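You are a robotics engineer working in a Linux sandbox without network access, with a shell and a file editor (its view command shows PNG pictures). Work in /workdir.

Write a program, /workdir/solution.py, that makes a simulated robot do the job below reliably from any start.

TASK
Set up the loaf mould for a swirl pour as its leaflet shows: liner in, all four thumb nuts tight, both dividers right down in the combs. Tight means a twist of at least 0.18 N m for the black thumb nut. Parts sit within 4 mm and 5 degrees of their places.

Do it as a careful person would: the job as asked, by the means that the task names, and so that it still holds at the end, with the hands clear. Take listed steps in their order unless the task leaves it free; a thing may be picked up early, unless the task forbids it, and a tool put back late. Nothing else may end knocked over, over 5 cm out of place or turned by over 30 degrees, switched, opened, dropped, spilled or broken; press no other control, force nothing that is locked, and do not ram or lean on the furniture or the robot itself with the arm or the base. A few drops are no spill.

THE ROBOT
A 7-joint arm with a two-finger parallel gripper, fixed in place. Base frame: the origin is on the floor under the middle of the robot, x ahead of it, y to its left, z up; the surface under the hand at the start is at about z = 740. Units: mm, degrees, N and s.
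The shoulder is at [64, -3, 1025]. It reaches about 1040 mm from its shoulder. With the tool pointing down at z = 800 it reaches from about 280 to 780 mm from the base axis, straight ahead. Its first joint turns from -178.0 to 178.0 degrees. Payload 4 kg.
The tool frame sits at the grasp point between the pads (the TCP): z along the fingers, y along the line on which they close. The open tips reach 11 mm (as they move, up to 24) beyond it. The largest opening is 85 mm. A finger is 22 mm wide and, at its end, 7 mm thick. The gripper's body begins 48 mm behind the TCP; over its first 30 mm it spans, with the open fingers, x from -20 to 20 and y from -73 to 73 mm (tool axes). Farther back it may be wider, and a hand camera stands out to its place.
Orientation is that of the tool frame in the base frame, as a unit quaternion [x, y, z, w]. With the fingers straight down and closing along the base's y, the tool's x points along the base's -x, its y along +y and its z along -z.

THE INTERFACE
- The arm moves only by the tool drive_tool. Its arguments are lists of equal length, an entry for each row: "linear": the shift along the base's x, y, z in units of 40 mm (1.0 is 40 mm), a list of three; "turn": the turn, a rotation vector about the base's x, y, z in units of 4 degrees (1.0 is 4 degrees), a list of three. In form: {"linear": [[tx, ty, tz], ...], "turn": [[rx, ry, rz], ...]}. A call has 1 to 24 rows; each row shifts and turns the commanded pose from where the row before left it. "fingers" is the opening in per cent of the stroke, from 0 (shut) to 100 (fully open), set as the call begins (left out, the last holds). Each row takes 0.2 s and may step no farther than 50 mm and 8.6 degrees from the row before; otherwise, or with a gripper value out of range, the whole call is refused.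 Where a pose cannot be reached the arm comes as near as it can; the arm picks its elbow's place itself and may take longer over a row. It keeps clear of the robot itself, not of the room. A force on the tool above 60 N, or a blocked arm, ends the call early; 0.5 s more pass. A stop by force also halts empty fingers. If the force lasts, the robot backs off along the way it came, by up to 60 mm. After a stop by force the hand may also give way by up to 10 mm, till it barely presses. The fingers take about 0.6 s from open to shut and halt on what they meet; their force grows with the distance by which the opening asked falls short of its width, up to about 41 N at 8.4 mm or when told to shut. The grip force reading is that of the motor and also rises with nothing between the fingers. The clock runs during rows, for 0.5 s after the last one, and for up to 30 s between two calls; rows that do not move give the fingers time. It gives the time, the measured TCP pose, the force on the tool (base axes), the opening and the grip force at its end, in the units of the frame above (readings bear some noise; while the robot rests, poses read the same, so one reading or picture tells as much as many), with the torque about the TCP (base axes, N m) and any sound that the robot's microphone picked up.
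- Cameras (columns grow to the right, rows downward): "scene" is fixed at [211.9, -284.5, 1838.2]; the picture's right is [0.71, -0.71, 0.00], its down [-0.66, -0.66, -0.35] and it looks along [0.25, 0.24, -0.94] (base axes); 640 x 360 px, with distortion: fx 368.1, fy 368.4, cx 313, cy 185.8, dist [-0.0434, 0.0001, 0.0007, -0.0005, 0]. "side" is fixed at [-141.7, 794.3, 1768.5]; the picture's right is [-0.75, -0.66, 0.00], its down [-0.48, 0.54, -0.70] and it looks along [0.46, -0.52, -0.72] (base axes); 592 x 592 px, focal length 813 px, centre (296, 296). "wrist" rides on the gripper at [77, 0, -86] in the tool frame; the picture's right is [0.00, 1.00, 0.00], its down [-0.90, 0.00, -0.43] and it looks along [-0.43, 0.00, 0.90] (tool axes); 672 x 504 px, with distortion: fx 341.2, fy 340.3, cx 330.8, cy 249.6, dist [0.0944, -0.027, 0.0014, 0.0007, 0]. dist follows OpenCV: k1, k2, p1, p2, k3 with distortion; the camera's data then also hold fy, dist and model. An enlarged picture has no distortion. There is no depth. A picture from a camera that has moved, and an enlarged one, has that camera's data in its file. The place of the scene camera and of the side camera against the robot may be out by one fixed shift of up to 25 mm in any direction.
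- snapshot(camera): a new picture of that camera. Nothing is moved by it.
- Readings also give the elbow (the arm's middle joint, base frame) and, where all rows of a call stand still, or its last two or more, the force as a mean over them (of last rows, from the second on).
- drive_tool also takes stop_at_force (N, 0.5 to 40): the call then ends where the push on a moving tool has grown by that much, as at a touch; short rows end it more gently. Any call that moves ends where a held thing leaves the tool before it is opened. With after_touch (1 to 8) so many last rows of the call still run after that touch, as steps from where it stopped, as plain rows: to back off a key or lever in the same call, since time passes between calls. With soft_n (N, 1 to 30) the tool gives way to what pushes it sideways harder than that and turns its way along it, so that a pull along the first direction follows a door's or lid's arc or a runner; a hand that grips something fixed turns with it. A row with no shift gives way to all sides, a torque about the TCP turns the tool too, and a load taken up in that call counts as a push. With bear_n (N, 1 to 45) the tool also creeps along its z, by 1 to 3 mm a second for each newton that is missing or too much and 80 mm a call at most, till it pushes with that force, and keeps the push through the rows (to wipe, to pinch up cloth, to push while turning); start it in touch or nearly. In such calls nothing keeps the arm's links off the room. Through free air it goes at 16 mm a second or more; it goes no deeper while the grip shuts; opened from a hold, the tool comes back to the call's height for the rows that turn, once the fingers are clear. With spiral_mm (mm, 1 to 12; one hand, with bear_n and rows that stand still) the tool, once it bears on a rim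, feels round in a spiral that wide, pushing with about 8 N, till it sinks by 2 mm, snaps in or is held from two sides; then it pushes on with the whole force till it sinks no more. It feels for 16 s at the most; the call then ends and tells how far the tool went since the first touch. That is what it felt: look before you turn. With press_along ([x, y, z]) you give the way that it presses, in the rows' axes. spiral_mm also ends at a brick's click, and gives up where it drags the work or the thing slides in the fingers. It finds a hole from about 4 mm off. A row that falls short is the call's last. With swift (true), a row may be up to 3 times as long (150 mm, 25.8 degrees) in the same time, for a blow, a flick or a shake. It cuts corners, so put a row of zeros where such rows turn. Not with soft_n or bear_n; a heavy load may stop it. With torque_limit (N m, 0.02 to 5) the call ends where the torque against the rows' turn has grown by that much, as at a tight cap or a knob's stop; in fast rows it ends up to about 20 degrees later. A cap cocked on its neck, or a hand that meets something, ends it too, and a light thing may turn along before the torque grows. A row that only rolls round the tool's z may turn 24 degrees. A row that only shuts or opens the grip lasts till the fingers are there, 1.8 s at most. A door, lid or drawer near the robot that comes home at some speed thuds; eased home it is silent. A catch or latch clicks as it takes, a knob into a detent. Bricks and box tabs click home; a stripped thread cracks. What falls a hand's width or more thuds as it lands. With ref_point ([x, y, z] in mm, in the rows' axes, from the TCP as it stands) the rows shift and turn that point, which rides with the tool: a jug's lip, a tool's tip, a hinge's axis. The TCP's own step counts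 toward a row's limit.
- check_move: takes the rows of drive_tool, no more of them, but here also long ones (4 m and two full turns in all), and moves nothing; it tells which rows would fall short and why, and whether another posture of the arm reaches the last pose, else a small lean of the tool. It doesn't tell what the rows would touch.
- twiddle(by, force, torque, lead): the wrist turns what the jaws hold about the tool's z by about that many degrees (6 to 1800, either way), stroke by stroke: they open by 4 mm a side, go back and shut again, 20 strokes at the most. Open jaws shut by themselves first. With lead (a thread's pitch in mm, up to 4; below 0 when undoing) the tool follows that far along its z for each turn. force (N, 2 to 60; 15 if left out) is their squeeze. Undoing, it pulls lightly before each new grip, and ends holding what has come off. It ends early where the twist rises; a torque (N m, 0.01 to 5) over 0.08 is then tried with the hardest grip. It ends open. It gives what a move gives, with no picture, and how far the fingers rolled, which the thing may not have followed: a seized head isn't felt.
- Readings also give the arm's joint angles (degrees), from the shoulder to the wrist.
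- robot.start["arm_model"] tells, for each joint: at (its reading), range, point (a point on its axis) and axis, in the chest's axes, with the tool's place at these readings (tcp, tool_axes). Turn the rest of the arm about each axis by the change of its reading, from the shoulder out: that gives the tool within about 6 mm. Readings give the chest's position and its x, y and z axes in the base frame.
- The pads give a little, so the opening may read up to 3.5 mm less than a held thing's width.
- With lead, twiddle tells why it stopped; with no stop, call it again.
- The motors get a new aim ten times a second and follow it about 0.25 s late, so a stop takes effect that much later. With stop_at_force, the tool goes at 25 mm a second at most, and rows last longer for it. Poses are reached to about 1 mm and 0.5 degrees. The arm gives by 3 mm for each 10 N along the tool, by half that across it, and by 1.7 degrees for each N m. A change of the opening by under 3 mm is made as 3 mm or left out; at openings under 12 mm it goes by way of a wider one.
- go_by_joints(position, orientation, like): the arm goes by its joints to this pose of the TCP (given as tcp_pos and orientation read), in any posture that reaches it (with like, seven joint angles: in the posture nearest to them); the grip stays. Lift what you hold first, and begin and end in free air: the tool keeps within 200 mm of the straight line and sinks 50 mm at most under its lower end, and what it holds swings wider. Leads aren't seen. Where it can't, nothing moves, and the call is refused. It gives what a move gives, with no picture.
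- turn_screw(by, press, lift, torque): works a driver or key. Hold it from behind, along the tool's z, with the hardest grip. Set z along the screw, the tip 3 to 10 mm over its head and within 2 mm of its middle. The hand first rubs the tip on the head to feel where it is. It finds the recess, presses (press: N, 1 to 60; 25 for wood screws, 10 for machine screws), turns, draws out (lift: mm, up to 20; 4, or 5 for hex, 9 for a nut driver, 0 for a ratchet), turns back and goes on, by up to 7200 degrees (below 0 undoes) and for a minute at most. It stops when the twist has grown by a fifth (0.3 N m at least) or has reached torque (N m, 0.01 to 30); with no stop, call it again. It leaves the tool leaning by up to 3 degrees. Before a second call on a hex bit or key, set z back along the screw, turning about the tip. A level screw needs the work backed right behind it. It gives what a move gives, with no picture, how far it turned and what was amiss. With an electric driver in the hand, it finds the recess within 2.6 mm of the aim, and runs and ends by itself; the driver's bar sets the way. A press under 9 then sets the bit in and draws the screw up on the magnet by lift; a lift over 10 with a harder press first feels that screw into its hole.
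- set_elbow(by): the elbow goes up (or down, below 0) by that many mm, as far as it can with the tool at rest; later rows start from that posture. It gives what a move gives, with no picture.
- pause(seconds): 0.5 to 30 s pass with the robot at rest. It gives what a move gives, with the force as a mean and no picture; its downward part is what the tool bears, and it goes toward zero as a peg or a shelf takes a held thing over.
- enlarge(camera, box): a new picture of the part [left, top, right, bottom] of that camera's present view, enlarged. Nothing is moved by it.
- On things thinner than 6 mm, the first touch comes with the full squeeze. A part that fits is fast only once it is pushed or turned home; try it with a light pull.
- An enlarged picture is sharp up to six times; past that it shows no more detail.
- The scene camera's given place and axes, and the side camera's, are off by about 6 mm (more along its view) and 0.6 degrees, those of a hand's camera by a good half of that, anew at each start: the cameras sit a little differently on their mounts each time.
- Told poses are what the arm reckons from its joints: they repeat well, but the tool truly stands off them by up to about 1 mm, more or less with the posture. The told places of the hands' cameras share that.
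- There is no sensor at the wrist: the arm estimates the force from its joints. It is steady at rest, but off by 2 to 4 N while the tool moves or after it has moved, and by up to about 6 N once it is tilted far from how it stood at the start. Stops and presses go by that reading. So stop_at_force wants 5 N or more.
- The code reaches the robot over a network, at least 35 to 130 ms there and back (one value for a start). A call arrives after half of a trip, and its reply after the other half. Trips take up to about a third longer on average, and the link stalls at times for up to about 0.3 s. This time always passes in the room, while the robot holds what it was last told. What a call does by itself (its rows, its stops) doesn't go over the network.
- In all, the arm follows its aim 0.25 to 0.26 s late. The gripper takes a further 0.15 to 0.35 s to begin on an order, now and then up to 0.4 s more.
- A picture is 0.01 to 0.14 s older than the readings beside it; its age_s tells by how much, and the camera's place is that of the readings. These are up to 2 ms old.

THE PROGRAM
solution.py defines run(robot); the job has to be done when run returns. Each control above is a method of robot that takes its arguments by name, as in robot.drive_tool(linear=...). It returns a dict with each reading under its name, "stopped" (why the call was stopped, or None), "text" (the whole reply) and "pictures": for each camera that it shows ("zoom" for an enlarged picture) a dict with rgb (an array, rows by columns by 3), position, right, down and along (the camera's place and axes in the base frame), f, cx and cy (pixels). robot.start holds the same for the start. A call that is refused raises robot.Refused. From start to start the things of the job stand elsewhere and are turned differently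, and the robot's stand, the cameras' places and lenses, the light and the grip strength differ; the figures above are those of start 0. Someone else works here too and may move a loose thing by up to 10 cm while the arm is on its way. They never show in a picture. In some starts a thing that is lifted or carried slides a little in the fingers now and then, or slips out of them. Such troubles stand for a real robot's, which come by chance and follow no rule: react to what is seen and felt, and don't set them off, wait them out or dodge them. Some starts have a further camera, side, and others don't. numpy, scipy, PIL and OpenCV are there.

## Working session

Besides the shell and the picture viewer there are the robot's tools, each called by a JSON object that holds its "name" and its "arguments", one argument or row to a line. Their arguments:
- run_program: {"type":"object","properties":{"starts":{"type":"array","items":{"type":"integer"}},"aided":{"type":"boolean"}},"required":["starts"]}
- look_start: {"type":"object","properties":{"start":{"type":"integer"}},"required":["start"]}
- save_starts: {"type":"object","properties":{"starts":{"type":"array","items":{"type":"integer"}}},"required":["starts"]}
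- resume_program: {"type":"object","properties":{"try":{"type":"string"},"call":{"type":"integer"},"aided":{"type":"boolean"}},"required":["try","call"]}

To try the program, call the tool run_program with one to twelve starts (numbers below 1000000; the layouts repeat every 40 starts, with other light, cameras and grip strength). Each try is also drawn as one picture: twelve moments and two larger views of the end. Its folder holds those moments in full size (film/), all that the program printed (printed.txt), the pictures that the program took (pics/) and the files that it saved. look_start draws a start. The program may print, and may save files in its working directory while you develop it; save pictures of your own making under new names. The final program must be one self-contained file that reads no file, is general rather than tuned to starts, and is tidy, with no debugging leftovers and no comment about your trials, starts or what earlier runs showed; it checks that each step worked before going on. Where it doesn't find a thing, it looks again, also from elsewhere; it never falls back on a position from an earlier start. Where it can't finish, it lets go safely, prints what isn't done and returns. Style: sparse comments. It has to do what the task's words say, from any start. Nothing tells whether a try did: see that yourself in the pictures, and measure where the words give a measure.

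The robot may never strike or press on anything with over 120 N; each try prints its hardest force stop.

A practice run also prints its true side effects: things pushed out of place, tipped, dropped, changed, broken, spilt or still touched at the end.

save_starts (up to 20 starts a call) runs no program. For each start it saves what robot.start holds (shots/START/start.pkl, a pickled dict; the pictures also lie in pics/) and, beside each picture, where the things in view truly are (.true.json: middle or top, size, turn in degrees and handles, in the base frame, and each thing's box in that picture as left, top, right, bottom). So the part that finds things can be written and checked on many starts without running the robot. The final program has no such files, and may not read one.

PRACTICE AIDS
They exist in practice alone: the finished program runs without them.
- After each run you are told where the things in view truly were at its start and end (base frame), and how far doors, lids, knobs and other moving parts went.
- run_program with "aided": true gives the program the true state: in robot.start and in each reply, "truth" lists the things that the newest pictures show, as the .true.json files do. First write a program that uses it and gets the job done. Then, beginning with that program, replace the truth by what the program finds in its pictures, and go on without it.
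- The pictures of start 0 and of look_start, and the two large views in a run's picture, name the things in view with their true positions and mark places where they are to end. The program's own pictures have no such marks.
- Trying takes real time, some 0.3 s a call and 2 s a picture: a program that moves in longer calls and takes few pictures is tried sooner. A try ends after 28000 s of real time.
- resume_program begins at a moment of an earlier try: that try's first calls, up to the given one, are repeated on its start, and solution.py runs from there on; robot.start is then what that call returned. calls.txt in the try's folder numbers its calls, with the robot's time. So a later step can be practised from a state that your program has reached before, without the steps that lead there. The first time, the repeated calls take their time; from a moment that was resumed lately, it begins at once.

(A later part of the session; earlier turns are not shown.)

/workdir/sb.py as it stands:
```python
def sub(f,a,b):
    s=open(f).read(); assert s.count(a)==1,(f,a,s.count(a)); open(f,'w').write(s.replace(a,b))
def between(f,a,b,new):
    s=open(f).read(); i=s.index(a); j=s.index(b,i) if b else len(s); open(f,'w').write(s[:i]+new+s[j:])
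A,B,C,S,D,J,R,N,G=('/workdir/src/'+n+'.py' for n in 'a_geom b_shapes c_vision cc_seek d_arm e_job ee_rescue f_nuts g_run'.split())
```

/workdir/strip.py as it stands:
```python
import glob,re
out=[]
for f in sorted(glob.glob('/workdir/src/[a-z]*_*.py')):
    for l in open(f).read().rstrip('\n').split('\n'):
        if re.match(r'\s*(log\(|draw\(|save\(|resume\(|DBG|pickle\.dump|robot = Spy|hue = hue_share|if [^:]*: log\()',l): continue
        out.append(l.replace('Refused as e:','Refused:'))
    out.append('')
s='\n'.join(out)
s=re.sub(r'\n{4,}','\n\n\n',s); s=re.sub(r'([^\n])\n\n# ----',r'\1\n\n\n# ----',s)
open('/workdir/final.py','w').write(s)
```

{"name": "run_program", "arguments": {
  "starts": [132,134,135,137,138,139,140,155]
}}

```text
start 132: the program ran to its end; ended at 2358 s after 1002 calls; force stops 0; side effects: none; picture: runs/042_start132/film.png
truly, at the start (base frame, mm): grooved mould base middle [573.0, 22.0, 798.0], turned -90.0 degrees; purple mould liner middle [552.0, -225.0, 787.0], turned -90.0 degrees; long mould wall middle [564.0, 445.0, 789.0], turned 7.0 degrees; short mould wall middle [523.0, 246.0, 785.0], turned -83.0 degrees; red comb clamp middle [469.0, -323.0, 758.0], turned -90.0 degrees; swirl divider middle [576.0, 350.0, 801.0], turned 7.0 degrees; long mould wall middle [570.0, 396.0, 789.0], turned 7.0 degrees; short mould wall middle [652.0, 262.0, 785.0], turned -83.0 degrees; red comb clamp middle [635.0, -323.0, 758.0], turned -90.0 degrees; swirl divider middle [581.0, 305.0, 801.0], turned 7.0 degrees; black thumb nut middle [447.0, -397.0, 758.0], turned 0.0 degrees; black thumb nut middle [507.0, -380.0, 758.0], turned -100.0 degrees; black thumb nut middle [591.0, -434.0, 750.0],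 turned 117.0 degrees; black thumb nut middle [705.0, -436.0, 749.0], turned -27.0 degrees; fittings board middle [552.0, -300.0, 745.0], turned -90.0 degrees
truly, at the end (base frame, mm): grooved mould base middle [574.0, 20.0, 798.0], turned -90.0 degrees; purple mould liner middle [573.0, 21.0, 796.0], turned 0.0 degrees; long mould wall middle [534.0, 19.0, 790.0], turned -90.0 degrees; short mould wall middle [575.0, -104.0, 794.0], turned -90.0 degrees; red comb clamp middle [574.0, -100.0, 836.0], turned 90.0 degrees; swirl divider middle [564.0, 21.0, 814.0], turned 90.0 degrees; long mould wall middle [613.0, 19.0, 790.0], turned 90.0 degrees; short mould wall middle [573.0, 143.0, 794.0], turned -90.0 degrees; red comb clamp middle [574.0, 141.0, 836.0], turned -89.0 degrees; swirl divider middle [584.0, 21.0, 814.0], turned 90.0 degrees; black thumb nut middle [515.0, 155.0, 850.0], turned 27.0 degrees; black thumb nut middle [631.0, 155.0, 850.0], turned 163.0 degrees; black thumb nut middle [516.0, -116.0, 850.0], turned -177.0 degrees; black thumb nut middle [632.0, -116.0, 850.0], turned -55.0 degrees; fittings board middle [552.0, -300.0, 745.0], turned -90.0 degrees; carton leaflet middle [891.0, -200.0, 873.0], turned -90.0 degrees
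The mould is set up.

start 134: the program ran to its end; ended at 2070 s after 840 calls; force stops 0; side effects: none; picture: runs/042_start134/film.png
truly, at the start (base frame, mm): grooved mould base middle [447.0, -28.0, 798.0], turned -91.0 degrees; purple mould liner middle [458.0, -291.0, 787.0], turned -97.0 degrees; long mould wall middle [505.0, 385.0, 789.0], turned 3.0 degrees; short mould wall middle [450.0, 189.0, 785.0], turned -87.0 degrees; red comb clamp middle [364.0, -378.0, 758.0], turned -97.0 degrees; swirl divider middle [510.0, 289.0, 801.0], turned 3.0 degrees; long mould wall middle [508.0, 335.0, 789.0], turned 3.0 degrees; short mould wall middle [579.0, 196.0, 785.0], turned -87.0 degrees; red comb clamp middle [529.0, -398.0, 758.0], turned -97.0 degrees; swirl divider middle [512.0, 244.0, 801.0], turned 3.0 degrees; black thumb nut middle [310.0, -485.0, 750.0], turned 2.0 degrees; black thumb nut middle [403.0, -458.0, 758.0], turned -7.0 degrees; black thumb nut middle [449.0, -471.0, 758.0], turned -61.0 degrees; black thumb nut middle [542.0, -474.0, 758.0], turned -7.0 degrees; slotted parts board middle [510.0, 287.0, 753.0], turned -87.0 degrees; loaf mould leaflet middle [791.0, 190.0, 873.0], turned -90.0 degrees
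truly, at the end (base frame, mm): grooved mould base middle [446.0, -28.0, 798.0], turned -92.0 degrees; purple mould liner middle [445.0, -28.0, 796.0], turned 178.0 degrees; long mould wall middle [406.0, -26.0, 790.0], turned -92.0 degrees; short mould wall middle [442.0, -151.0, 794.0], turned -92.0 degrees; red comb clamp middle [450.0, 93.0, 836.0], turned -92.0 degrees; swirl divider middle [435.0, -28.0, 814.0], turned -92.0 degrees; long mould wall middle [486.0, -28.0, 790.0], turned 88.0 degrees; short mould wall middle [449.0, 97.0, 794.0], turned -92.0 degrees; red comb clamp middle [442.0, -148.0, 836.0], turned 88.0 degrees; swirl divider middle [456.0, -29.0, 814.0], turned -92.0 degrees; black thumb nut middle [500.0, -165.0, 850.0], turned -20.0 degrees; black thumb nut middle [392.0, 109.0, 850.0], turned 105.0 degrees; black thumb nut middle [508.0, 106.0, 850.0], turned -97.0 degrees; black thumb nut middle [384.0, -161.0, 850.0], turned 4.0 degrees; slotted parts board middle [510.0, 288.0, 753.0], turned -87.0 degrees; loaf mould leaflet middle [791.0, 190.0, 873.0], turned -90.0 degrees
The mould is set up.

start 135: the program ran to its end; ended at 2008 s after 827 calls; force stops 0; side effects: none; picture: runs/042_start135/film.png
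truly, at the start (base frame, mm): grooved mould base middle [561.0, -116.0, 798.0], turned -84.0 degrees; purple mould liner middle [570.0, -374.0, 787.0], turned -93.0 degrees; long mould wall middle [585.0, 304.0, 789.0], turned -4.0 degrees; short mould wall middle [507.0, 116.0, 785.0], turned -94.0 degrees; red comb clamp middle [482.0, -467.0, 758.0], turned -93.0 degrees; swirl divider middle [578.0, 208.0, 801.0], turned -4.0 degrees; long mould wall middle [581.0, 254.0, 789.0], turned -4.0 degrees; short mould wall middle [636.0, 107.0, 785.0], turned -94.0 degrees; red comb clamp middle [647.0, -476.0, 758.0], turned -93.0 degrees; swirl divider middle [575.0, 163.0, 801.0], turned -4.0 degrees; black thumb nut middle [430.0, -539.0, 758.0], turned -56.0 degrees; black thumb nut middle [483.0, -519.0, 758.0], turned 85.0 degrees; black thumb nut middle [554.0, -582.0, 752.0], turned 119.0 degrees; black thumb nut middle [709.0, -537.0, 758.0], turned -134.0 degrees; fittings board middle [566.0, -449.0, 745.0], turned -93.0 degrees
truly, at the end (base frame, mm): grooved mould base middle [561.0, -116.0, 798.0], turned -84.0 degrees; purple mould liner middle [560.0, -117.0, 796.0], turned -174.0 degrees; long mould wall middle [521.0, -120.0, 790.0], turned -84.0 degrees; short mould wall middle [573.0, -239.0, 794.0], turned -84.0 degrees; red comb clamp middle [572.0, -237.0, 836.0], turned 96.0 degrees; swirl divider middle [551.0, -118.0, 814.0], turned -84.0 degrees; long mould wall middle [600.0, -112.0, 790.0], turned 96.0 degrees; short mould wall middle [548.0, 7.0, 794.0], turned -84.0 degrees; red comb clamp middle [548.0, 4.0, 836.0], turned -84.0 degrees; swirl divider middle [571.0, -116.0, 814.0], turned -84.0 degrees; black thumb nut middle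 [605.0, 24.0, 850.0], turned -101.0 degrees; black thumb nut middle [517.0, -257.0, 850.0], turned 66.0 degrees; black thumb nut middle [490.0, 13.0, 850.0], turned -97.0 degrees; black thumb nut middle [632.0, -246.0, 850.0], turned 150.0 degrees; slotted parts board middle [578.0, 203.0, 753.0], turned -94.0 degrees; loaf mould leaflet middle [863.0, 125.0, 873.0], turned -91.0 degrees
The mould is set up.

start 137: the program ran to its end; ended at 1851 s after 756 calls; force stops 0; side effects: none; picture: runs/042_start137/film.png
truly, at the start (base frame, mm): grooved mould base middle [543.0, -136.0, 798.0], turned -93.0 degrees; purple mould liner middle [630.0, -381.0, 787.0], turned 96.0 degrees; long mould wall middle [570.0, 290.0, 789.0], turned 6.0 degrees; short mould wall middle [524.0, 91.0, 785.0], turned -84.0 degrees; red comb clamp middle [413.0, -432.0, 758.0], turned -79.0 degrees; swirl divider middle [579.0, 194.0, 801.0], turned 6.0 degrees; long mould wall middle [575.0, 240.0, 789.0], turned 6.0 degrees; short mould wall middle [654.0, 104.0, 785.0], turned -84.0 degrees; red comb clamp middle [616.0, -480.0, 758.0], turned -91.0 degrees; swirl divider middle [584.0, 149.0, 801.0], turned 6.0 degrees; black thumb nut middle [426.0, -550.0, 758.0], turned -1.0 degrees; black thumb nut middle [477.0, -575.0, 758.0], turned -51.0 degrees; black thumb nut middle [566.0, -553.0, 758.0], turned -1.0 degrees; black thumb nut middle [661.0, -575.0, 758.0], turned -106.0 degrees; slotted parts board middle [580.0, 192.0, 753.0], turned -84.0 degrees
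truly, at the end (base frame, mm): grooved mould base middle [542.0, -136.0, 798.0], turned -93.0 degrees; purple mould liner middle [542.0, -136.0, 796.0], turned -3.0 degrees; long mould wall middle [503.0, -133.0, 790.0], turned -93.0 degrees; short mould wall middle [535.0, -259.0, 794.0], turned -93.0 degrees; red comb clamp middle [536.0, -256.0, 836.0], turned 87.0 degrees; swirl divider middle [532.0, -135.0, 814.0], turned -93.0 degrees; long mould wall middle [581.0, -137.0, 790.0], turned 87.0 degrees; short mould wall middle [549.0, -12.0, 794.0], turned -93.0 degrees; red comb clamp middle [549.0, -14.0, 836.0], turned -93.0 degrees; swirl divider middle [553.0, -136.0, 814.0], turned -93.0 degrees; black thumb nut middle [491.0, 3.0, 850.0], turned 30.0 degrees; black thumb nut middle [607.0, -4.0, 850.0], turned -76.0 degrees; black thumb nut middle [477.0, -268.0, 850.0], turned 0.0 degrees; black thumb nut middle [593.0, -274.0, 850.0], turned -171.0 degrees; slotted parts board middle [579.0, 194.0, 753.0], turned -84.0 degrees; loaf mould leaflet middle [883.0, 92.0, 873.0], turned -95.0 degrees
The mould is set up.

start 138: the program ran to its end; ended at 1997 s after 780 calls; force stops 0; side effects: none; picture: runs/042_start138/film.png
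truly, at the start (base frame, mm): grooved mould base middle [425.0, -89.0, 798.0], turned -90.0 degrees; purple mould liner middle [484.0, -332.0, 787.0], turned -92.0 degrees; long mould wall middle [432.0, 355.0, 789.0], turned 5.0 degrees; short mould wall middle [383.0, 157.0, 785.0], turned -85.0 degrees; red comb clamp middle [397.0, -426.0, 758.0], turned -92.0 degrees; swirl divider middle [439.0, 259.0, 801.0], turned 5.0 degrees; long mould wall middle [436.0, 305.0, 789.0], turned 5.0 degrees; short mould wall middle [512.0, 168.0, 785.0], turned -85.0 degrees; red comb clamp middle [596.0, -434.0, 758.0], turned 97.0 degrees; swirl divider middle [443.0, 214.0, 801.0], turned 5.0 degrees; black thumb nut middle [374.0, -543.0, 753.0], turned -178.0 degrees; black thumb nut middle [424.0, -516.0, 758.0], turned -24.0 degrees; black thumb nut middle [512.0, -505.0, 758.0], turned -2.0 degrees; black thumb nut middle [587.0, -520.0, 758.0], turned -30.0 degrees; slotted parts board middle [440.0, 257.0, 753.0], turned -85.0 degrees; loaf mould leaflet middle [770.0, 177.0, 873.0], turned -97.0 degrees
truly, at the end (base frame, mm): grooved mould base middle [424.0, -90.0, 798.0], turned -89.0 degrees; purple mould liner middle [424.0, -90.0, 796.0], turned -180.0 degrees; long mould wall middle [385.0, -89.0, 790.0], turned -89.0 degrees; short mould wall middle [425.0, -213.0, 794.0], turned -89.0 degrees; red comb clamp middle [426.0, -210.0, 836.0], turned 91.0 degrees; swirl divider middle [415.0, -89.0, 814.0], turned -89.0 degrees; long mould wall middle [464.0, -89.0, 790.0], turned 91.0 degrees; short mould wall middle [423.0, 35.0, 794.0], turned -89.0 degrees; red comb clamp middle [424.0, 32.0, 836.0], turned -89.0 degrees; swirl divider middle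 [435.0, -90.0, 814.0], turned -89.0 degrees; black thumb nut middle [484.0, -224.0, 850.0], turned -103.0 degrees; black thumb nut middle [365.0, 45.0, 850.0], turned 35.0 degrees; black thumb nut middle [481.0, 47.0, 850.0], turned -34.0 degrees; black thumb nut middle [368.0, -226.0, 850.0], turned -50.0 degrees; slotted parts board middle [440.0, 257.0, 753.0], turned -85.0 degrees
The mould is set up.

start 139: the program ran to its end; ended at 1942 s after 785 calls; force stops 0; side effects: none; picture: runs/042_start139/film.png
truly, at the start (base frame, mm): grooved mould base middle [463.0, 31.0, 798.0], turned -87.0 degrees; purple mould liner middle [464.0, -222.0, 787.0], turned -89.0 degrees; long mould wall middle [440.0, 456.0, 789.0], turned -3.0 degrees; short mould wall middle [364.0, 266.0, 785.0], turned -93.0 degrees; red comb clamp middle [383.0, -322.0, 758.0], turned -89.0 degrees; swirl divider middle [434.0, 359.0, 801.0], turned -3.0 degrees; long mould wall middle [437.0, 406.0, 789.0], turned -3.0 degrees; short mould wall middle [494.0, 259.0, 785.0], turned -93.0 degrees; red comb clamp middle [549.0, -318.0, 758.0], turned -89.0 degrees; swirl divider middle [432.0, 315.0, 801.0], turned -3.0 degrees; black thumb nut middle [315.0, -437.0, 750.0], turned 53.0 degrees; black thumb nut middle [432.0, -395.0, 758.0], turned 1.0 degrees; black thumb nut middle [525.0, -380.0, 758.0], turned -109.0 degrees; black thumb nut middle [582.0, -380.0, 758.0], turned 20.0 degrees; slotted parts board middle [434.0, 358.0, 753.0], turned -93.0 degrees
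truly, at the end (base frame, mm): grooved mould base middle [462.0, 31.0, 798.0], turned -87.0 degrees; purple mould liner middle [460.0, 31.0, 796.0], turned 3.0 degrees; long mould wall middle [422.0, 28.0, 790.0], turned -87.0 degrees; short mould wall middle [468.0, -94.0, 794.0], turned -87.0 degrees; red comb clamp middle [469.0, -90.0, 836.0], turned 93.0 degrees; swirl divider middle [452.0, 31.0, 814.0], turned 93.0 degrees; long mould wall middle [501.0, 32.0, 790.0], turned 93.0 degrees; short mould wall middle [454.0, 154.0, 794.0], turned -87.0 degrees; red comb clamp middle [455.0, 151.0, 836.0], turned -86.0 degrees; swirl divider middle [472.0, 32.0, 814.0], turned 93.0 degrees; black thumb nut middle [528.0, -101.0, 850.0], turned 128.0 degrees; black thumb nut middle [396.0, 162.0, 850.0], turned 28.0 degrees; black thumb nut middle [512.0, 169.0, 850.0], turned -117.0 degrees; black thumb nut middle [412.0, -108.0, 850.0], turned -3.0 degrees; fittings board middle [465.0, -297.0, 745.0], turned -89.0 degrees; carton leaflet middle [791.0, -200.0, 873.0], turned -90.0 degrees
The mould is set up.

start 140: the program ran to its end; ended at 2100 s after 931 calls; force stops 0; side effects: none; picture: runs/042_start140/film.png
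truly, at the start (base frame, mm): grooved mould base middle [425.0, -125.0, 798.0], turned -105.0 degrees; purple mould liner middle [450.0, -376.0, 787.0], turned -90.0 degrees; long mould wall middle [448.0, 305.0, 789.0], turned -3.0 degrees; short mould wall middle [371.0, 117.0, 785.0], turned -93.0 degrees; red comb clamp middle [366.0, -473.0, 758.0], turned -90.0 degrees; swirl divider middle [442.0, 209.0, 801.0], turned -3.0 degrees; long mould wall middle [445.0, 256.0, 789.0], turned -3.0 degrees; short mould wall middle [501.0, 109.0, 785.0], turned -93.0 degrees; red comb clamp middle [532.0, -474.0, 758.0], turned -90.0 degrees; swirl divider middle [439.0, 164.0, 801.0], turned -3.0 degrees; black thumb nut middle [333.0, -584.0, 750.0], turned -63.0 degrees; black thumb nut middle [390.0, -587.0, 749.0], turned 121.0 degrees; black thumb nut middle [479.0, -566.0, 758.0], turned 18.0 degrees; black thumb nut middle [600.0, -553.0, 758.0], turned -13.0 degrees; slotted parts board middle [442.0, 208.0, 753.0], turned -93.0 degrees; loaf mould leaflet middle [733.0, 197.0, 873.0], turned -92.0 degrees
truly, at the end (base frame, mm): grooved mould base middle [425.0, -125.0, 798.0], turned -104.0 degrees; purple mould liner middle [425.0, -126.0, 796.0], turned 166.0 degrees; long mould wall middle [386.0, -114.0, 790.0], turned -104.0 degrees; short mould wall middle [394.0, -244.0, 794.0], turned -104.0 degrees; red comb clamp middle [395.0, -241.0, 836.0], turned 76.0 degrees; swirl divider middle [435.0, -128.0, 814.0], turned -104.0 degrees; long mould wall middle [463.0, -134.0, 790.0], turned 76.0 degrees; short mould wall middle [454.0, -4.0, 794.0], turned 76.0 degrees; red comb clamp middle [456.0, -7.0, 836.0], turned -104.0 degrees; swirl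 divider middle [415.0, -123.0, 814.0], turned -105.0 degrees; black thumb nut middle [447.0, -270.0, 850.0], turned -86.0 degrees; black thumb nut middle [514.0, -8.0, 850.0], turned -33.0 degrees; black thumb nut middle [402.0, 21.0, 850.0], turned 49.0 degrees; black thumb nut middle [335.0, -242.0, 850.0], turned -15.0 degrees; slotted parts board middle [442.0, 213.0, 753.0], turned -93.0 degrees; loaf mould leaflet middle [733.0, 197.0, 873.0], turned -92.0 degrees
The mould is set up.

start 155: the program ran to its end; ended at 1872 s after 747 calls; force stops 0; side effects: none; picture: runs/042_start155/film.png
truly, at the start (base frame, mm): grooved mould base middle [565.0, 7.0, 798.0], turned -88.0 degrees; purple mould liner middle [570.0, -230.0, 787.0], turned -90.0 degrees; long mould wall middle [549.0, 446.0, 789.0], turned 5.0 degrees; short mould wall middle [500.0, 248.0, 785.0], turned -85.0 degrees; red comb clamp middle [403.0, -305.0, 758.0], turned -177.0 degrees; swirl divider middle [557.0, 350.0, 801.0], turned 5.0 degrees; long mould wall middle [553.0, 396.0, 789.0], turned 5.0 degrees; short mould wall middle [629.0, 259.0, 785.0], turned -85.0 degrees; red comb clamp middle [653.0, -327.0, 758.0], turned -90.0 degrees; swirl divider middle [561.0, 305.0, 801.0], turned 5.0 degrees; black thumb nut middle [450.0, -423.0, 758.0], turned 97.0 degrees; black thumb nut middle [534.0, -329.0, 758.0], turned -137.0 degrees; black thumb nut middle [605.0, -402.0, 758.0], turned 0.0 degrees; black thumb nut middle [708.0, -396.0, 758.0], turned -144.0 degrees
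truly, at the end (base frame, mm): grooved mould base middle [562.0, 8.0, 798.0], turned -89.0 degrees; purple mould liner middle [563.0, 8.0, 796.0], turned -179.0 degrees; long mould wall middle [522.0, 8.0, 790.0], turned -89.0 degrees; short mould wall middle [563.0, -115.0, 794.0], turned -89.0 degrees; red comb clamp middle [564.0, -112.0, 836.0], turned 92.0 degrees; swirl divider middle [552.0, 9.0, 814.0], turned -89.0 degrees; long mould wall middle [601.0, 9.0, 790.0], turned 91.0 degrees; short mould wall middle [560.0, 132.0, 794.0], turned -89.0 degrees; red comb clamp middle [560.0, 129.0, 836.0], turned -89.0 degrees; swirl divider middle [571.0, 8.0, 814.0], turned 91.0 degrees; black thumb nut middle [502.0, 143.0, 850.0], turned 129.0 degrees; black thumb nut middle [618.0, 145.0, 850.0], turned -172.0 degrees; black thumb nut middle [506.0, -128.0, 850.0], turned 7.0 degrees; black thumb nut middle [622.0, -126.0, 850.0], turned 151.0 degrees; slotted parts board middle [557.0, 349.0, 753.0], turned -85.0 degrees; loaf mould leaflet middle [884.0, 313.0, 873.0], turned -86.0 degrees
The mould is set up.
```

```bash
cd /workdir; ls runs | tail -9; for d in runs/042*/; do echo "== $d"; grep -E "SLIP|ASKEW|NUDGE|STRAIGHTEN|TROUBLE|height spiral|height push|  plan|turned 1080 0.(24|32).*None|lay " $d/log.txt | sed 's/^ *[0-9]* //' | cut -c1-130; grep -E "  lean" $d/log.txt | tail -2 | awk '{printf "lean %.2f ", $4}'; grep -h "turned 1080" $d/log.txt | awk '{printf "%s:%s/%s ", $5,$6,$7}'; echo; done
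```

```text
041_start121
042_start132
042_start134
042_start135
042_start137
042_start138
042_start139
042_start140
042_start155
== runs/042_start132/
#106 height spiral 6.188546823010384
#106 ASKEW
#141   plan 318 of 2806 rests 0 best 1 usual True 0.9+0.0 w12.0 slant 0 [-45.     0.    42.69][  0. 180.   0.]
#159 SLIPPED long wall
#188   plan 324 of 2806 rests 0 best 1 usual True 0.9+0.0 w12.0 slant 0 [-45.     0.    42.69][  0. 180.   0.]
#251 SLIPPED short wall
#277   plan 35 of 2684 rests 184 best 142 usual False 7.3+10.3 w74.0 slant 31 [  0.   -13.98  16.33][-90.73  90.73  52.38]
#309   plan 298 of 2684 rests 0 best 0 usual True 0.7+0.0 w12.0 slant 0 [-5.    0.   38.69][180.   0.   0.]
#477 height spiral -0.892831615312204
#515 height spiral -0.5725477968212402
#716 SLIPPED nut
lean 0.13 lean 0.15 0.1:214.0/3 0.32:187.0/5 0.32:1.0/2 0.32:2.0/2 0.1:166.0/3 0.32:220.0/7 0.32:1.0/2 0.32:2.0/2 
== runs/042_start134/
#73 height push 0.2514671866159972
#310   plan 213 of 2252 rests 0 best 1 usual True 1.3+0.0 w51.0 slant 1 [ 0.    0.   16.62][  0. 180.   0.]
#339 height spiral -0.15991785684188642
#377 height spiral -0.14203438931957635
#438 height spiral 5.774407935708538
#591 height spiral 5.870962132046529
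#630 SLIPPED nut
#677 height spiral 5.593037788816929
lean 0.28 lean 0.13 0.1:188.0/3 0.32:209.0/4 0.32:0.0/2 0.32:1.0/2 0.1:194.0/3 0.32:166.0/4 0.32:1.0/2 0.32:37.0/2 
== runs/042_start135/
#60 SLIPPED long wall
#86   plan 299 of 2806 rests 0 best 1 usual True 0.9+0.0 w12.0 slant 0 [-45.     0.    42.69][  0. 180.   0.]
#622 lay slant 65 tilt 2 [-73.78  77.61  -0.    54.73 -56.04  89.17 137.42]
lean 0.20 lean 0.16 0.1:176.0/3 0.32:193.0/6 0.32:1.0/2 0.32:22.0/2 0.1:198.0/3 0.32:187.0/4 0.32:1.0/2 0.32:35.0/2 
== runs/042_start137/
#257 NUDGE
#294 height spiral -0.38296387396644604
#332 height spiral -1.226301522652122
lean 0.45 lean 0.32 0.1:197.0/3 0.32:175.0/5 0.32:0.0/2 0.32:11.0/2 0.1:198.0/3 0.32:188.0/5 0.32:0.0/2 0.32:2.0/2 
== runs/042_start138/
#286 height spiral -0.6405769107236381
#372 lay slant 65 tilt 17 [-80.73  71.76  -0.    72.16 -51.34  86.06 149.51]
lean 0.43 lean 0.11 0.1:198.0/3 0.32:149.0/3 0.32:51.0/2 0.32:22.0/2 0.32:1.0/2 0.1:201.0/3 0.32:190.0/3 0.32:54.0/4 0.32:303.0/4 0.32:2.0/2 
== runs/042_start139/
#106 height push 2.6690416682503155
#311 height spiral 3.2812346701400514
#312 height spiral -0.9303735596181468
#350 height spiral -0.91758252202726
#460 height spiral 6.644307781440517
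#611 height spiral 6.342627486598587
lean 0.17 lean 0.30 0.1:211.0/3 0.32:173.0/4 0.32:1.0/2 0.32:11.0/2 0.1:187.0/3 0.32:184.0/3 0.32:21.0/2 0.32:41.0/2 0.32:1.0/2 
== runs/042_start140/
#97 SLIPPED long wall
#124   plan 453 of 2806 rests 0 best 0 usual True 0.9+0.0 w12.0 slant 0 [45.    0.   42.69][180.   0.   0.]
#232 SLIPPED short wall
#260   plan 174 of 2684 rests 0 best 0 usual True 0.7+0.0 w12.0 slant 0 [-5.    0.   38.69][180.   0.   0.]
#464 SLIPPED nut
#651 lay slant 48 tilt 87 [-80.56  63.86  -0.    71.74 -40.6   77.27 141.85]
#679 lay slant 65 tilt 2 [-84.33  75.33  -0.    61.2  -48.52  92.58 145.34]
lean 0.05 lean 0.27 0.1:194.0/3 0.32:181.0/3 0.32:1.0/2 0.32:17.0/2 0.1:188.0/3 0.32:226.0/6 0.32:2.0/2 0.32:2.0/2 
== runs/042_start155/
#243 height push 11.366203197471108
#318 height spiral -1.322055680136657
lean 0.22 lean 0.07 0.1:214.0/3 0.32:153.0/3 0.32:58.0/3 0.32:262.0/4 0.32:22.0/2 0.1:190.0/3 0.32:169.0/3 0.32:43.0/2 0.32:54.0/2 0.32:22.0/2 
```

View /workdir/runs/042_start132/film.png

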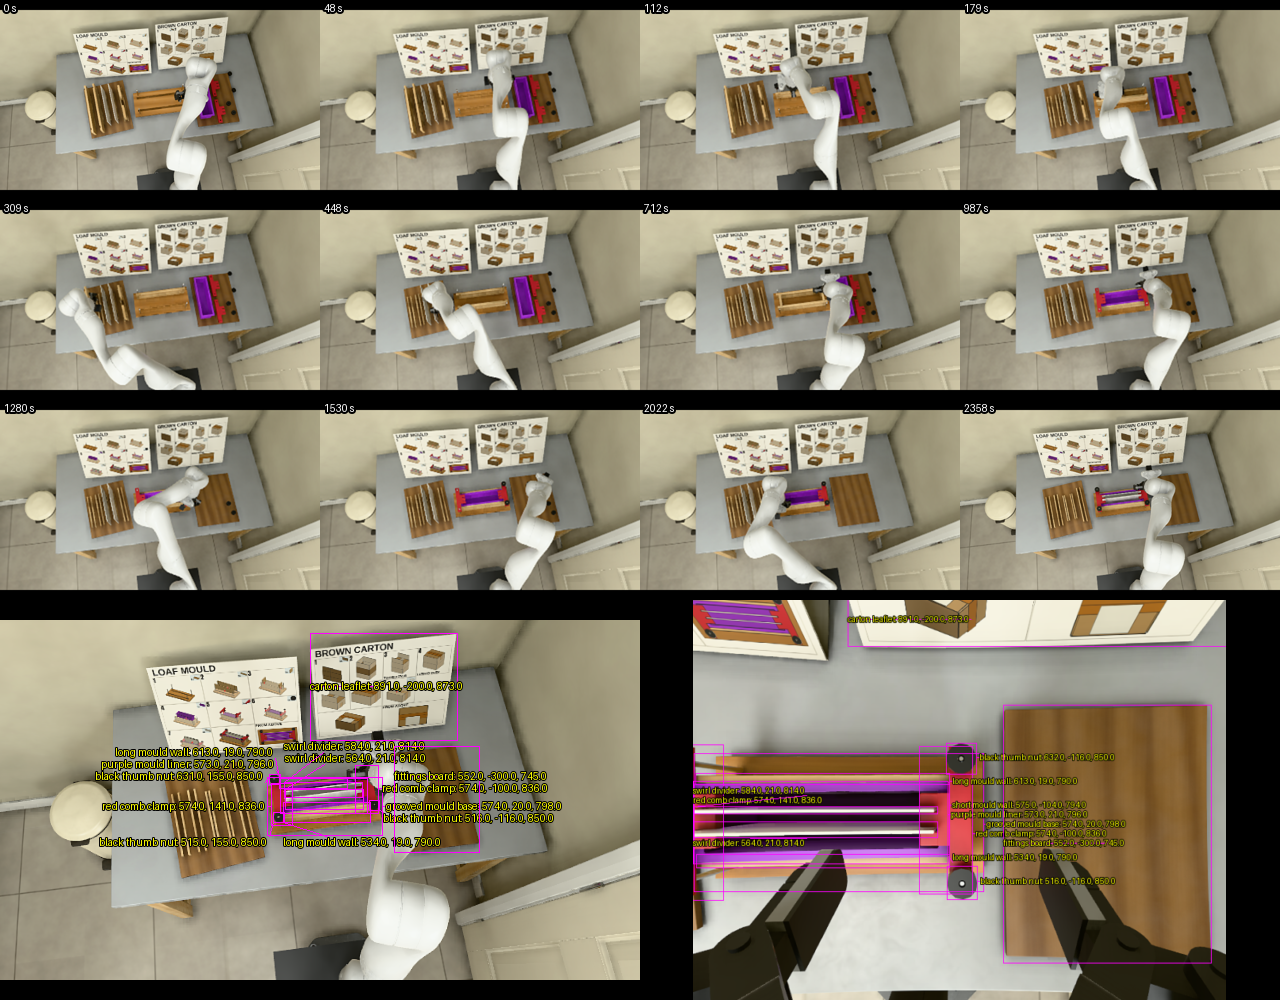

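```bash
cd /workdir; python3 - <<'E'
from sb import *
s=open(A).read()
if not s.startswith('"""'):
    open(A,'w').write('''"""Sets up the loaf mould in the leaflet's order: walls, liner, combs, thumb nuts, dividers.

Every pose comes from fitting the parts' edges in pictures of the hand camera.
"""
'''+s)
E
python3 strip.py; python3 -m py_compile final.py; grep -n -E "log|draw\(|save|pickle|DBG|Spy|truth|open\(|print\(" final.py; grep -n "#" final.py; sed -n '/^class Job/,/^# -.*parts that have fallen/p' final.py
```

```text
424:        light = np.log(cv2.GaussianBlur(rgb.max(2), (0, 0), 2) + 10)
1154:    def withdraw(self):
1160:            print('The part in the hand slipped out.')
1899:        print(f'Not seen in place at the end: {", ".join(amiss)}.' if amiss else 'The mould is set up.')
1901:        print(f'Stopped: {trouble}. Not done: {", ".join(name for name, _ in steps)}.')
1902:    job.withdraw()
15:# ---------------------------------------------------------------- frames (mm, degrees)
103:# ---------------------------------------------------------------- the parts
104:# A part's frame lies in the middle of its top face, x along its length, z up.
260:# ---------------------------------------------------------------- seeing
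714:# ---------------------------------------------------------------- moving
868:# ---------------------------------------------------------------- the mould
908:        # Let go early, as deeper down the opening fingers would push the other divider over.
1337:# ---------------------------------------------------------------- parts that have fallen or lie awkwardly
1350:# The turns in which a part stays put on the table, each with a cost for the risk that it topples.
1606:# ---------------------------------------------------------------- the thumb nuts
1882:# ---------------------------------------------------------------- the leaflet's steps
class Job:
    def __init__(self, robot):
        self.arm = Arm(robot)
        self.base, self.top, self.placed = None, TABLE_Z + 20, []
        self.held, self.grip, self.source = None, SAME, None
        self.boards, self.loose = {}, []

    def mould(self):
        return [(BASE, SAME)] + self.placed

    def solids(self):
        return [(self.base @ rel, shape.boxes, 0.0) for shape, rel in self.mould()]

    def in_mould(self, point):
        return (abs(apply(inv(self.base), point)[:2]) < (165, 75)).all()

    def travel(self, T):
        """Up, across and down; with small things or none in the hand, across by the joints."""
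        arm = self.arm
        askew = abs(arm.reply['joint angles'][2]) > 15 and self.held in (None, NUT)
        if askew or norm((T - arm.pose)[:2, 3]) > 15 or norm(turn_of(T @ inv(arm.pose))) > 20:
            z = CLEAR_Z + (75 if self.held in (None, NUT) else max(self.held.size[2], 25))
            z += 40 * (max(slant(arm.pose), slant(T)) > 34)
            up, over = [arm.eased(at(P, (*P[:2, 3], max(P[2, 3], z)))) for P in (arm.pose, T)]
            if self.held not in (None, NUT):
                return arm.go(up, over, T)
            if norm((up - arm.pose)[:3, 3]) > 5:
                arm.go(up)
            arm.swing(over)
        if norm((T - arm.pose)[:3, 3]) > 2 or norm(turn_of(T @ inv(arm.pose))) > 2:
            arm.go(T)

    def overlook(self, y, count=2):
        views = []
        for x, aside, pitch in ((560, 30, 22), (380, -30, 18), (420, 30, 0), (490, -50, 24))[:count]:
            self.travel(self.arm.drawn_in(pointing_down((x, y + aside, 1090), 0, pitch)))
            views.append(self.arm.look())
        return views

    def survey(self):
        """Finds the bare base and calibrates the hand camera on it."""
        arm = self.arm
        for x, aside in ((440, 0), (400, 80), (480, -80)):
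            self.travel(pointing_down((x, MIDDLE + aside, 1150), 0, 25.5))
            views = [arm.look()]
            _, base = search(BASE, views, self.top, (500, MIDDLE), 250, np.arange(0, 180, 1.5), 1)[0]
            fit = Fit([(BASE, SAME)], base, views, (5, 5, 5, .3, .3, 2))
            if fit.share < 0.4:
                continue
            for y, z, yaw, pitch in ((70, 200, 90, 0), (0, 150, 90, 30), (110, 200, 0, 0), (-110, 200, 0, 0),
                                     (0, 150, -90, 30), (-70, 200, -90, 0)):
                self.travel(arm.drawn_in(pointing_down(fit.T[:3, 3] + (0, y, z), yaw, pitch)))
                views.append(arm.look())
            mend, base, share = calibrate(views, fit.T)
            if share > 0.75:
                arm.mend, self.base, self.top = mend, base, base[2, 3]
                self.boards = {shape: self.find_board(shape, y) for shape, y in ((BOARD, RIGHT), (RACK, LEFT))}
                return
        raise Trouble('the base is not in sight')

    def check_mould(self, views, others=()):
        """Takes the mould's pose afresh; False if it is not about where it was."""
        for count, widths, least in ((None, WIDTHS, 0.4), (None, (20, 12) + WIDTHS, 0.4), (1, WIDTHS, 0.55)):
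            fit = Fit(self.mould()[:count], level(self.base, self.top), views, ON_TABLE,
                      [*others, *self.solids()[1:]] if count else others, widths)
            if fit.share > least:
                self.base = fit.T
                return True
        return False

    def find_mould(self):
        for count in (2, 4):
            views = self.overlook(self.base[1, 3], count)
            yaws = yaw_of(self.base) + np.arange(-60, 60, 1.5)
            known = self.base
            for _, self.base in search(BASE, views, self.top, known[:2, 3], 160, yaws, 2):
                if self.check_mould(views):
                    return
            self.base = known
        raise Trouble('the mould is not in sight')

    def review(self):
        """Measures the base and its parts afresh, as they shift within their play; gives the parts that are amiss."""
        for _ in range(2):
            views, amiss = [], []
            for end in sorted((-1, 1), key=lambda end: -end * apply(inv(self.base), self.arm.pose[:3, 3])[0]):
                stand = apply(self.base, (125 * end, 20 * end, 200)) - (32, 0, 0)
                self.travel(self.arm.drawn_in(pointing_down(stand, 0, 25.5)))
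                views.append(self.arm.look())
            fit = Fit([(BASE, SAME)], level(self.base, self.top), views, ON_TABLE, self.solids()[1:], (10,) + WIDTHS)
            if fit.share > 0.5:
                break
            self.find_mould()
        else:
            return amiss
        poses, self.base = self.solids(), fit.T
        for k, (shape, rel) in enumerate(self.placed):
            fits = [Fit([(shape, SAME)], poses[k + 1][0] @ shift(0, y, 0), views, (1, 1, .3, .2, .2, .3),
                        poses[:k + 1] + poses[k + 2:]) for y in ((0, -3, 3) if shape is DIVIDER else (0,))]
            fit = max(fits, key=lambda fit: fit.worth + 5 * (fit is fits[0]))
            if fit.share > 0.4:
                self.placed[k] = shape, level(inv(self.base) @ fit.T, rel[2, 3])
            lean = abs((self.placed[k][1] - self.slot(np.sign(rel[1, 3])))[1, 3]) if shape is DIVIDER else 0
            if fit.share <= 0.4 and fit.seen > 30 or lean > 1.3:
                amiss.append((shape, rel))
        return amiss

    def nudge(self, place):
        """Pushes a long wall that leans out of its groove upright."""
        arm = self.arm
        against = min((self.base @ place @ grasp_at(0, -18, 0, 12, 0, flip) for flip in (0, 180)), key=self.strain)
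        beside = frame(-17 * (self.base @ place)[:3, 1]) @ against
        self.travel(shift(0, 0, 50) @ beside)
        arm.open_to(0)
        arm.go(beside, against, stop_at_force=8, step=4)
        arm.go(at(beside, (*beside[:2, 3], arm.pose[2, 3])), shift(0, 0, 50) @ beside)

    def straighten(self, place):
        """Lifts a divider that leans in its slots till it hangs straight, with the thin ends of the fingers alone."""
        arm = self.arm
        hand = min((self.base @ place @ grasp_at(0, 0, 3, 5, 0, flip) for flip in (0, 180)), key=self.strain)
        self.travel(shift(0, 0, 20) @ hand)
        arm.open_to(15)
        arm.go(hand, stop_at_force=8, step=4)
        if not arm.stopped:
            arm.open_to(0)
            arm.go(shift(0, 0, 15) @ hand, step=3)
            arm.go(shift(0, 0, 3) @ hand, stop_at_force=8, step=3)
            arm.open_to(13)
        arm.rise(30)

    def true_up(self):
        """Sets long walls and dividers that lean upright; gives the names of the parts still amiss."""
        amiss = self.review()
        for _ in range(2):
            leaning = [(shape, rel) for shape, rel in amiss if shape in (LONG, DIVIDER)]
            for shape, rel in leaning:
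                if shape is LONG:
                    self.nudge(rel)
                else:
                    self.straighten(self.slot(np.sign(rel[1, 3])))
                self.arm.open_to(85)
            if leaning:
                amiss = self.review()
        return [shape.name for shape, _ in amiss]

    def find_board(self, shape, y):
        for count in (2, 4):
            views = self.overlook(y, count)
            _, T = search(shape, views, self.top - 20 + shape.size[2], (500, y), 220, np.arange(-45, 45, 1.5), 1)[0]
            fit = Fit([(shape, SAME)], T, views, (3, 3, .3, .1, .1, 2), self.solids())
            if fit.share > 0.35:
                return fit.T
        raise Trouble(f'the {shape.name} is not in sight')

    def bounds(self):
        """The table, the plane that the leaflets stand behind and the room's wall, each with its z into the open."""
        rack, board = (self.boards[shape][:3, 3] for shape in (RACK, BOARD))
        return [shift(0, 0, self.top - 20), frame((rack + board) / 2 + (200, 0, 0)) @ ry(-66),
                frame(board - (0, 285, 0)) @ rx(-90)]

    def furniture(self):
        return [(T, SLAB, 0) for T in self.bounds()] + [(T, shape.boxes, 0) for shape, T in self.boards.items()]

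    def find(self, shape):
        """The pose of an upright loose part, or None; of those that show about equally well, the nearest."""
        way = WAYS[shape]
        views, found = self.overlook(way.side), []
        for score, T in search(shape, views, self.top - 20 + BOARD.size[2] + shape.size[2], (520, way.side), 290,
                               np.arange(0, 360 / len(way.turns), 1.5), 5):
            fit = Fit([(shape, SAME)], T, views, (3, 3, .7, .3, .3, 1.5), self.solids())
            if fit.share > 0.5 and score * fit.share > 0.3 and not self.in_mould(T[:3, 3]):
                found.append((score * fit.share ** 3, fit.T))
        good = [T for worth, T in found if worth > 0.7 * max(f[0] for f in found)]
        return min(good, key=lambda T: norm(T[:3, 3] - self.arm.shoulder), default=None)

    def strain(self, hand):
        """How much this pose twists the wrist; infinite if the arm cannot work there."""
        arm = self.arm
        return abs(arm.posture(hand)[6]) if arm.reaches(hand) and arm.reaches(shift(0, 0, 40) @ hand) else np.inf

    def usual_grasps(self, shape, place):
        """For each usual grasp, its cost at the place and the part's turn there."""
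        way, goal = WAYS[shape], self.base @ place
        return [(*min((self.strain(goal @ rz(turn) @ grasp) + 30 * slant(grasp), turn) for turn in way.turns), grasp)
                for grasp in way.grasps]

    def close_on(self, shape, T, grasp, width):
        arm, hover = self.arm, self.arm.pose
        arm.open_to(opening_for(width))
        arm.go(T @ grasp @ shift(0, 0, -WAYS[shape].depth - 10), T @ grasp, stop_at_force=10)
        if not arm.stopped and arm.shut_on(width):
            self.held, self.grip, self.source = shape, inv(grasp), arm.pose
            arm.rise(30)
            return True
        self.let_go(opening_for(width))
        arm.go(hover)
        return False

    def take(self, shape, T, place):
        """Takes an upright part; gives its place as it is held, or None."""
        arm, way = self.arm, WAYS[shape]
        cost, turn, grasp = min(((cost + self.strain(T @ grasp), turn, grasp)
                                 for cost, turn, grasp in self.usual_grasps(shape, place)), key=lambda o: o[0])
        if cost == np.inf:
            return None
        self.travel(arm.drawn_in(shift(0, 0, 70) @ T @ grasp))
        fit = Fit([(shape, SAME)], T, [arm.look()], (3, 3, .3, .2, .2, 1), self.solids(), (10, 4, 2, 1.5))
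        return place @ rz(turn) if fit.share > 0.5 and self.close_on(shape, fit.T, grasp, way.width) else None

    def let_go(self, opening):
        self.arm.open_to(opening)
        self.held = None
        self.arm.go(self.arm.pose @ shift(0, 0, -30), step=12)

    def carry(self, T, floor=CLEAR_Z):
        """Up, round by the joints and down, with the hand and its load over the floor and off the leaflets."""
        arm = self.arm
        points = corners(np.concatenate([hand_boxes(85), HOUSINGS]))
        if self.held:
            points = np.concatenate([points, apply(self.grip, corners(self.held.boxes))])

        def aloft(P):
            for plane in [shift(0, 0, floor - 10)] + self.bounds()[1:]:
                P = frame(plane[:3, 2] * max(10 - apply(inv(plane) @ P, points)[:, 2].min(), 0)) @ P
            return arm.drawn_in(P)

        first, last = (arm.posture(aloft(P)) for P in (arm.pose, T))
        arc = np.linspace(first, last, int(abs(last - first).max() / 7) + 2)
        arm.go(*[aloft(arm.pose_at(joints)) for joints in arc], step=30)
        if abs(arm.reply['joint angles'][2]) > 15 and not self.held:
            arm.swing(aloft(T))
        arm.go(T, step=20)

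    def put_back(self):
        """Lowers the held part to where it came from and lets it settle between the fingers."""
        self.carry(shift(0, 0, 60) @ self.source)
        self.arm.go(shift(0, 0, -5) @ self.source, stop_at_force=10, step=4)
        self.arm.open_to(self.arm.gap + 4)
        self.let_go(self.arm.gap + 9)

    def withdraw(self):
        """Puts back what the hand still holds and takes the hand clear."""
        try:
            if self.held:
                self.put_back()
        except Slipped:
            print('The part in the hand slipped out.')
        self.arm.rise(max(1000 - self.arm.pose[2, 3], 0))

    def sight_slab(self):
        """The fit in the hand of a thin part, whose edges stand out by staying put while the hand moves."""
        arm, wire = self.arm, self.held.wire
        views, stand = [arm.look()], arm.pose
        for side in (-1, 1):
            arm.go(stand @ shift(7 * side, 3 * side, 0), stop_at_force=10)
            views.append(arm.look())
        seen = [view.from_hand() for view in views]
        slid = slide_of(wire, self.grip, seen, WAYS[self.held].slides)
        return Fit([(wire, SAME)], slid, seen, (.5, .1, .2, .1, .2, .3), widths=NARROW), views

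    def sight_outline(self):
        """The fit in the hand of a part whose top face shows well."""
        way, group, view = WAYS[self.held], [(self.held, SAME)], self.arm.look()
        sigma, widths = ((1, .3, .1, .1, .05, .3), NARROW) if way.ledge else ((1, .3, .7, 1, 1.5, .3), WIDTHS)
        fits = [Fit(group, self.grip @ shift(x, 0, z) @ ry(pitch), [view.from_hand()], sigma, (), widths)
                for x, z, pitch in itertools.product(*way.slides)]
        best = max(fits, key=lambda fit: fit.worth - 0.3 * norm((fit.T - self.grip)[:3, 3]))
        return best if way.ledge else Fit(group, best.T, [view.from_hand()], sigma), [view]

    def size_up(self):
        """Looks how the part sits in the fingers and where the mould is; False if the mould has been moved."""
        shape, slab = self.held, self.held in (SHORT, DIVIDER)
        part, views = self.sight_slab() if slab else self.sight_outline()
        self.grip = part.T
        if part.share < 0.6 and shape is not LONG or slab and slant(self.grip) > 15:
            raise Askew
        return self.check_mould(views, [(view.hand @ part.T, shape.boxes, 1) for view in views])

    def above(self, place, height):
        return self.base @ shift(0, 0, height) @ place @ inv(self.grip)

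    def height(self, place):
        return (inv(self.base) @ self.arm.pose @ self.grip)[2, 3] - place[2, 3]

    def level_off(self, place):
        """Rests the held slab on the ledge beside its slot, which undoes any sag and tells how low it hangs."""
        arm, way = self.arm, WAYS[self.held]
        ledge = shift(0, -np.sign(place[1, 3]) * way.ledge, 0) @ place
        arm.go(self.above(ledge, self.height(place)))
        arm.go(self.above(ledge, way.entry - 10), stop_at_force=8, step=4)
        if arm.stopped:
            part = arm.pose @ self.grip
            part = part @ ry(np.degrees(np.arcsin(part[2, 0])))
            self.grip = inv(arm.pose) @ shift(0, 0, way.entry - self.height(place)) @ part
        arm.go(self.above(ledge, way.entry + 6))

    def hook_in(self, place):
        """Lowers one corner of the held part and slides it home, which leaves all the play to the other corners."""
        (x, y, _), (length, width, depth) = np.sign(inv(self.grip)[:3, 3].round()), self.held.size
        if self.held is DIVIDER:
            corner, tilt = (x * length / 2, 0, 15 - depth), (0, 5 * x, 0)
            steps = ((-3, 4, 1), (-3, -15, 1), (2, -15, 1), (2.2, -15, .6), (2.4, -15, .2), (2.5, -15, -.2),
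                     (.7, -20, 0))
        else:
            corner, tilt = (-x * (length / 2 - 6), -y * (width / 2 - 6), -depth), (8 * y, -2.3 * x, 0)
            steps = ((-3.5, 5, 1), (-3.5, -5, 1), (2, -5, 1), (2, -7, .5), (2, -10, 0), (0, -14, 0))
        outward, poses = np.sign(corner) * (1, 1, 0), []
        for out, z, share in steps:
            tipped = frame(corner + out * outward, np.multiply(tilt, share)) @ inv(frame(corner))
            poses.append(self.above(place @ tipped, WAYS[self.held].entry + z))
        self.arm.go(poses[0], step=4)
        self.arm.go(*poses[1:], step=2, stop_at_force=12)

    def over(self, place):
        return self.above(place, max(WAYS[self.held].entry + 45, ROD_TOP + 20 + self.held.size[2] - place[2, 3]))

    def set_in(self, place):
        arm, way, hooked = self.arm, WAYS[self.held], self.held in (LINER, DIVIDER)
        for _ in range(4):
            self.travel(self.over(place))
            load = [(arm.pose @ self.grip, self.held.boxes, 4)]
            if not (self.check_mould([arm.look()], load) if way.ledge else self.size_up()):
                self.find_mould()
                continue
            if way.ledge:
                self.level_off(place)
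            arm.go(self.above(place, way.entry + 6), stop_at_force=12)
            if not self.size_up():
                continue
            if hooked:
                self.hook_in(place)
            else:
                arm.go(self.above(place, way.entry + 4))
            if not arm.stopped:
                arm.go(self.above(place, way.drop or -2), stop_at_force=8, step=4)
            before = np.inf
            while not hooked and way.engaged < self.height(place) < before - 2:
                before = self.height(place)
                arm.bear(12, 3, spiral_mm=3 if before > way.entry - 3 else 2)
            if self.height(place) < way.engaged:
                if self.height(place) > way.drop + 2:
                    arm.bear(18, 20)
                return
            if self.held in (SHORT, LONG):
                break
        raise Askew

    def examine(self, shape, place):
        """The pose of a part that is about in its place, seen from two sides; None if it is not there."""
        arm, views = self.arm, []
        stand = at(arm.pose, (*arm.pose[:2, 3], self.top + place[2, 3] + 100))
        for side in (-65, 65):
            up = at(stand, (*arm.pose[:2, 3], stand[2, 3]))
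            arm.go(arm.drawn_in(up), arm.drawn_in(stand @ shift(0, side, 0)), fingers=100)
            views.append(arm.look())
        if not self.check_mould(views, [(self.base @ place, shape.boxes, 1)]):
            return None
        fits = [Fit([(shape, SAME)], self.base @ shift(0, 0, z) @ place, views, (1.5, 1.5, 2, .7, .7, .5),
                    self.solids()) for z in (0, 5, 10, 20)]
        fit = max(fits, key=lambda f: round(f.share * 5))
        return fit.T if fit.share > 0.5 else None

    def is_at(self, shape, T, place):
        play = (3, 5.5 if shape is DIVIDER else 3, 3)
        return any(norm((apply(inv(self.base @ place @ rz(turn)) @ T, shape.points) - shape.points) / play).max() < 1
                   for turn in WAYS[shape].turns)

    def accept(self, shape, T, place):
        """Counts the part as fitted if T is its place."""
        if not self.is_at(shape, T, place):
            return False
        self.placed.append((shape, level(inv(self.base) @ T, place[2, 3])))
        return True

    def fit_part(self, shape, place):
        T, amiss = self.find(shape), WAYS[shape].side
        for _ in range(8):
            try:
                goal = None if T is None else self.take(shape, T, place)
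                goal = Rescue(self, shape, place).fetch(amiss) if goal is None else goal
                if goal is None:
                    return
                try:
                    self.set_in(goal)
                    self.let_go(opening_for(WAYS[shape].width))
                    T = self.examine(shape, goal)
                except Askew:
                    self.put_back()
                    T = None
                if T is not None and self.accept(shape, T, goal):
                    return
            except Slipped:
                self.held, T = None, None
                self.arm.pause(2)
            amiss = self.arm.pose[1, 3]
        raise Trouble(f'the {shape.name} does not stay in its place')

    def spanning(self, shape, local, near, z):
        """The level place whose x runs between the two points of the placed shapes that lie nearest to `near`."""
        points = np.concatenate([apply(rel, local) for s, rel in self.placed if s is shape])
        a, b = (points[norm(points[:, :2] - n).argmin()] for n in near)
        return shift(*(a + b)[:2] / 2, z) @ rz(np.degrees(np.arctan2(*(b - a)[1::-1])))

    def long_wall(self, side):
        self.fit_part(LONG, shift(0, side * WALL_Y, WALL_TOP) @ rz(90 + 90 * side))

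    def short_wall(self, end):
        self.fit_part(SHORT, self.spanning(LONG, [(-DADO_X, 2, 0), (DADO_X, 2, 0)],
                                           [(end * DADO_X, -WALL_Y), (end * DADO_X, WALL_Y)], WALL_TOP))

    def liner(self):
        self.fit_part(LINER, shift(0, 0, LINER.size[2]))

    def comb(self, end):
        self.fit_part(COMB, shift(end * (ROD_X + 0.2), 0, WALL_TOP + COMB.size[2]) @ rz(-90 * end))

    def slot(self, side):
        return self.spanning(COMB, [(-10, -28, 0), (10, -28, 0)], [(-107, 10 * side), (107, 10 * side)], DIVIDER_TOP)

    def divider(self, side):
        self.fit_part(DIVIDER, self.slot(side))


# ---------------------------------------------------------------- parts that have fallen or lie awkwardly
```

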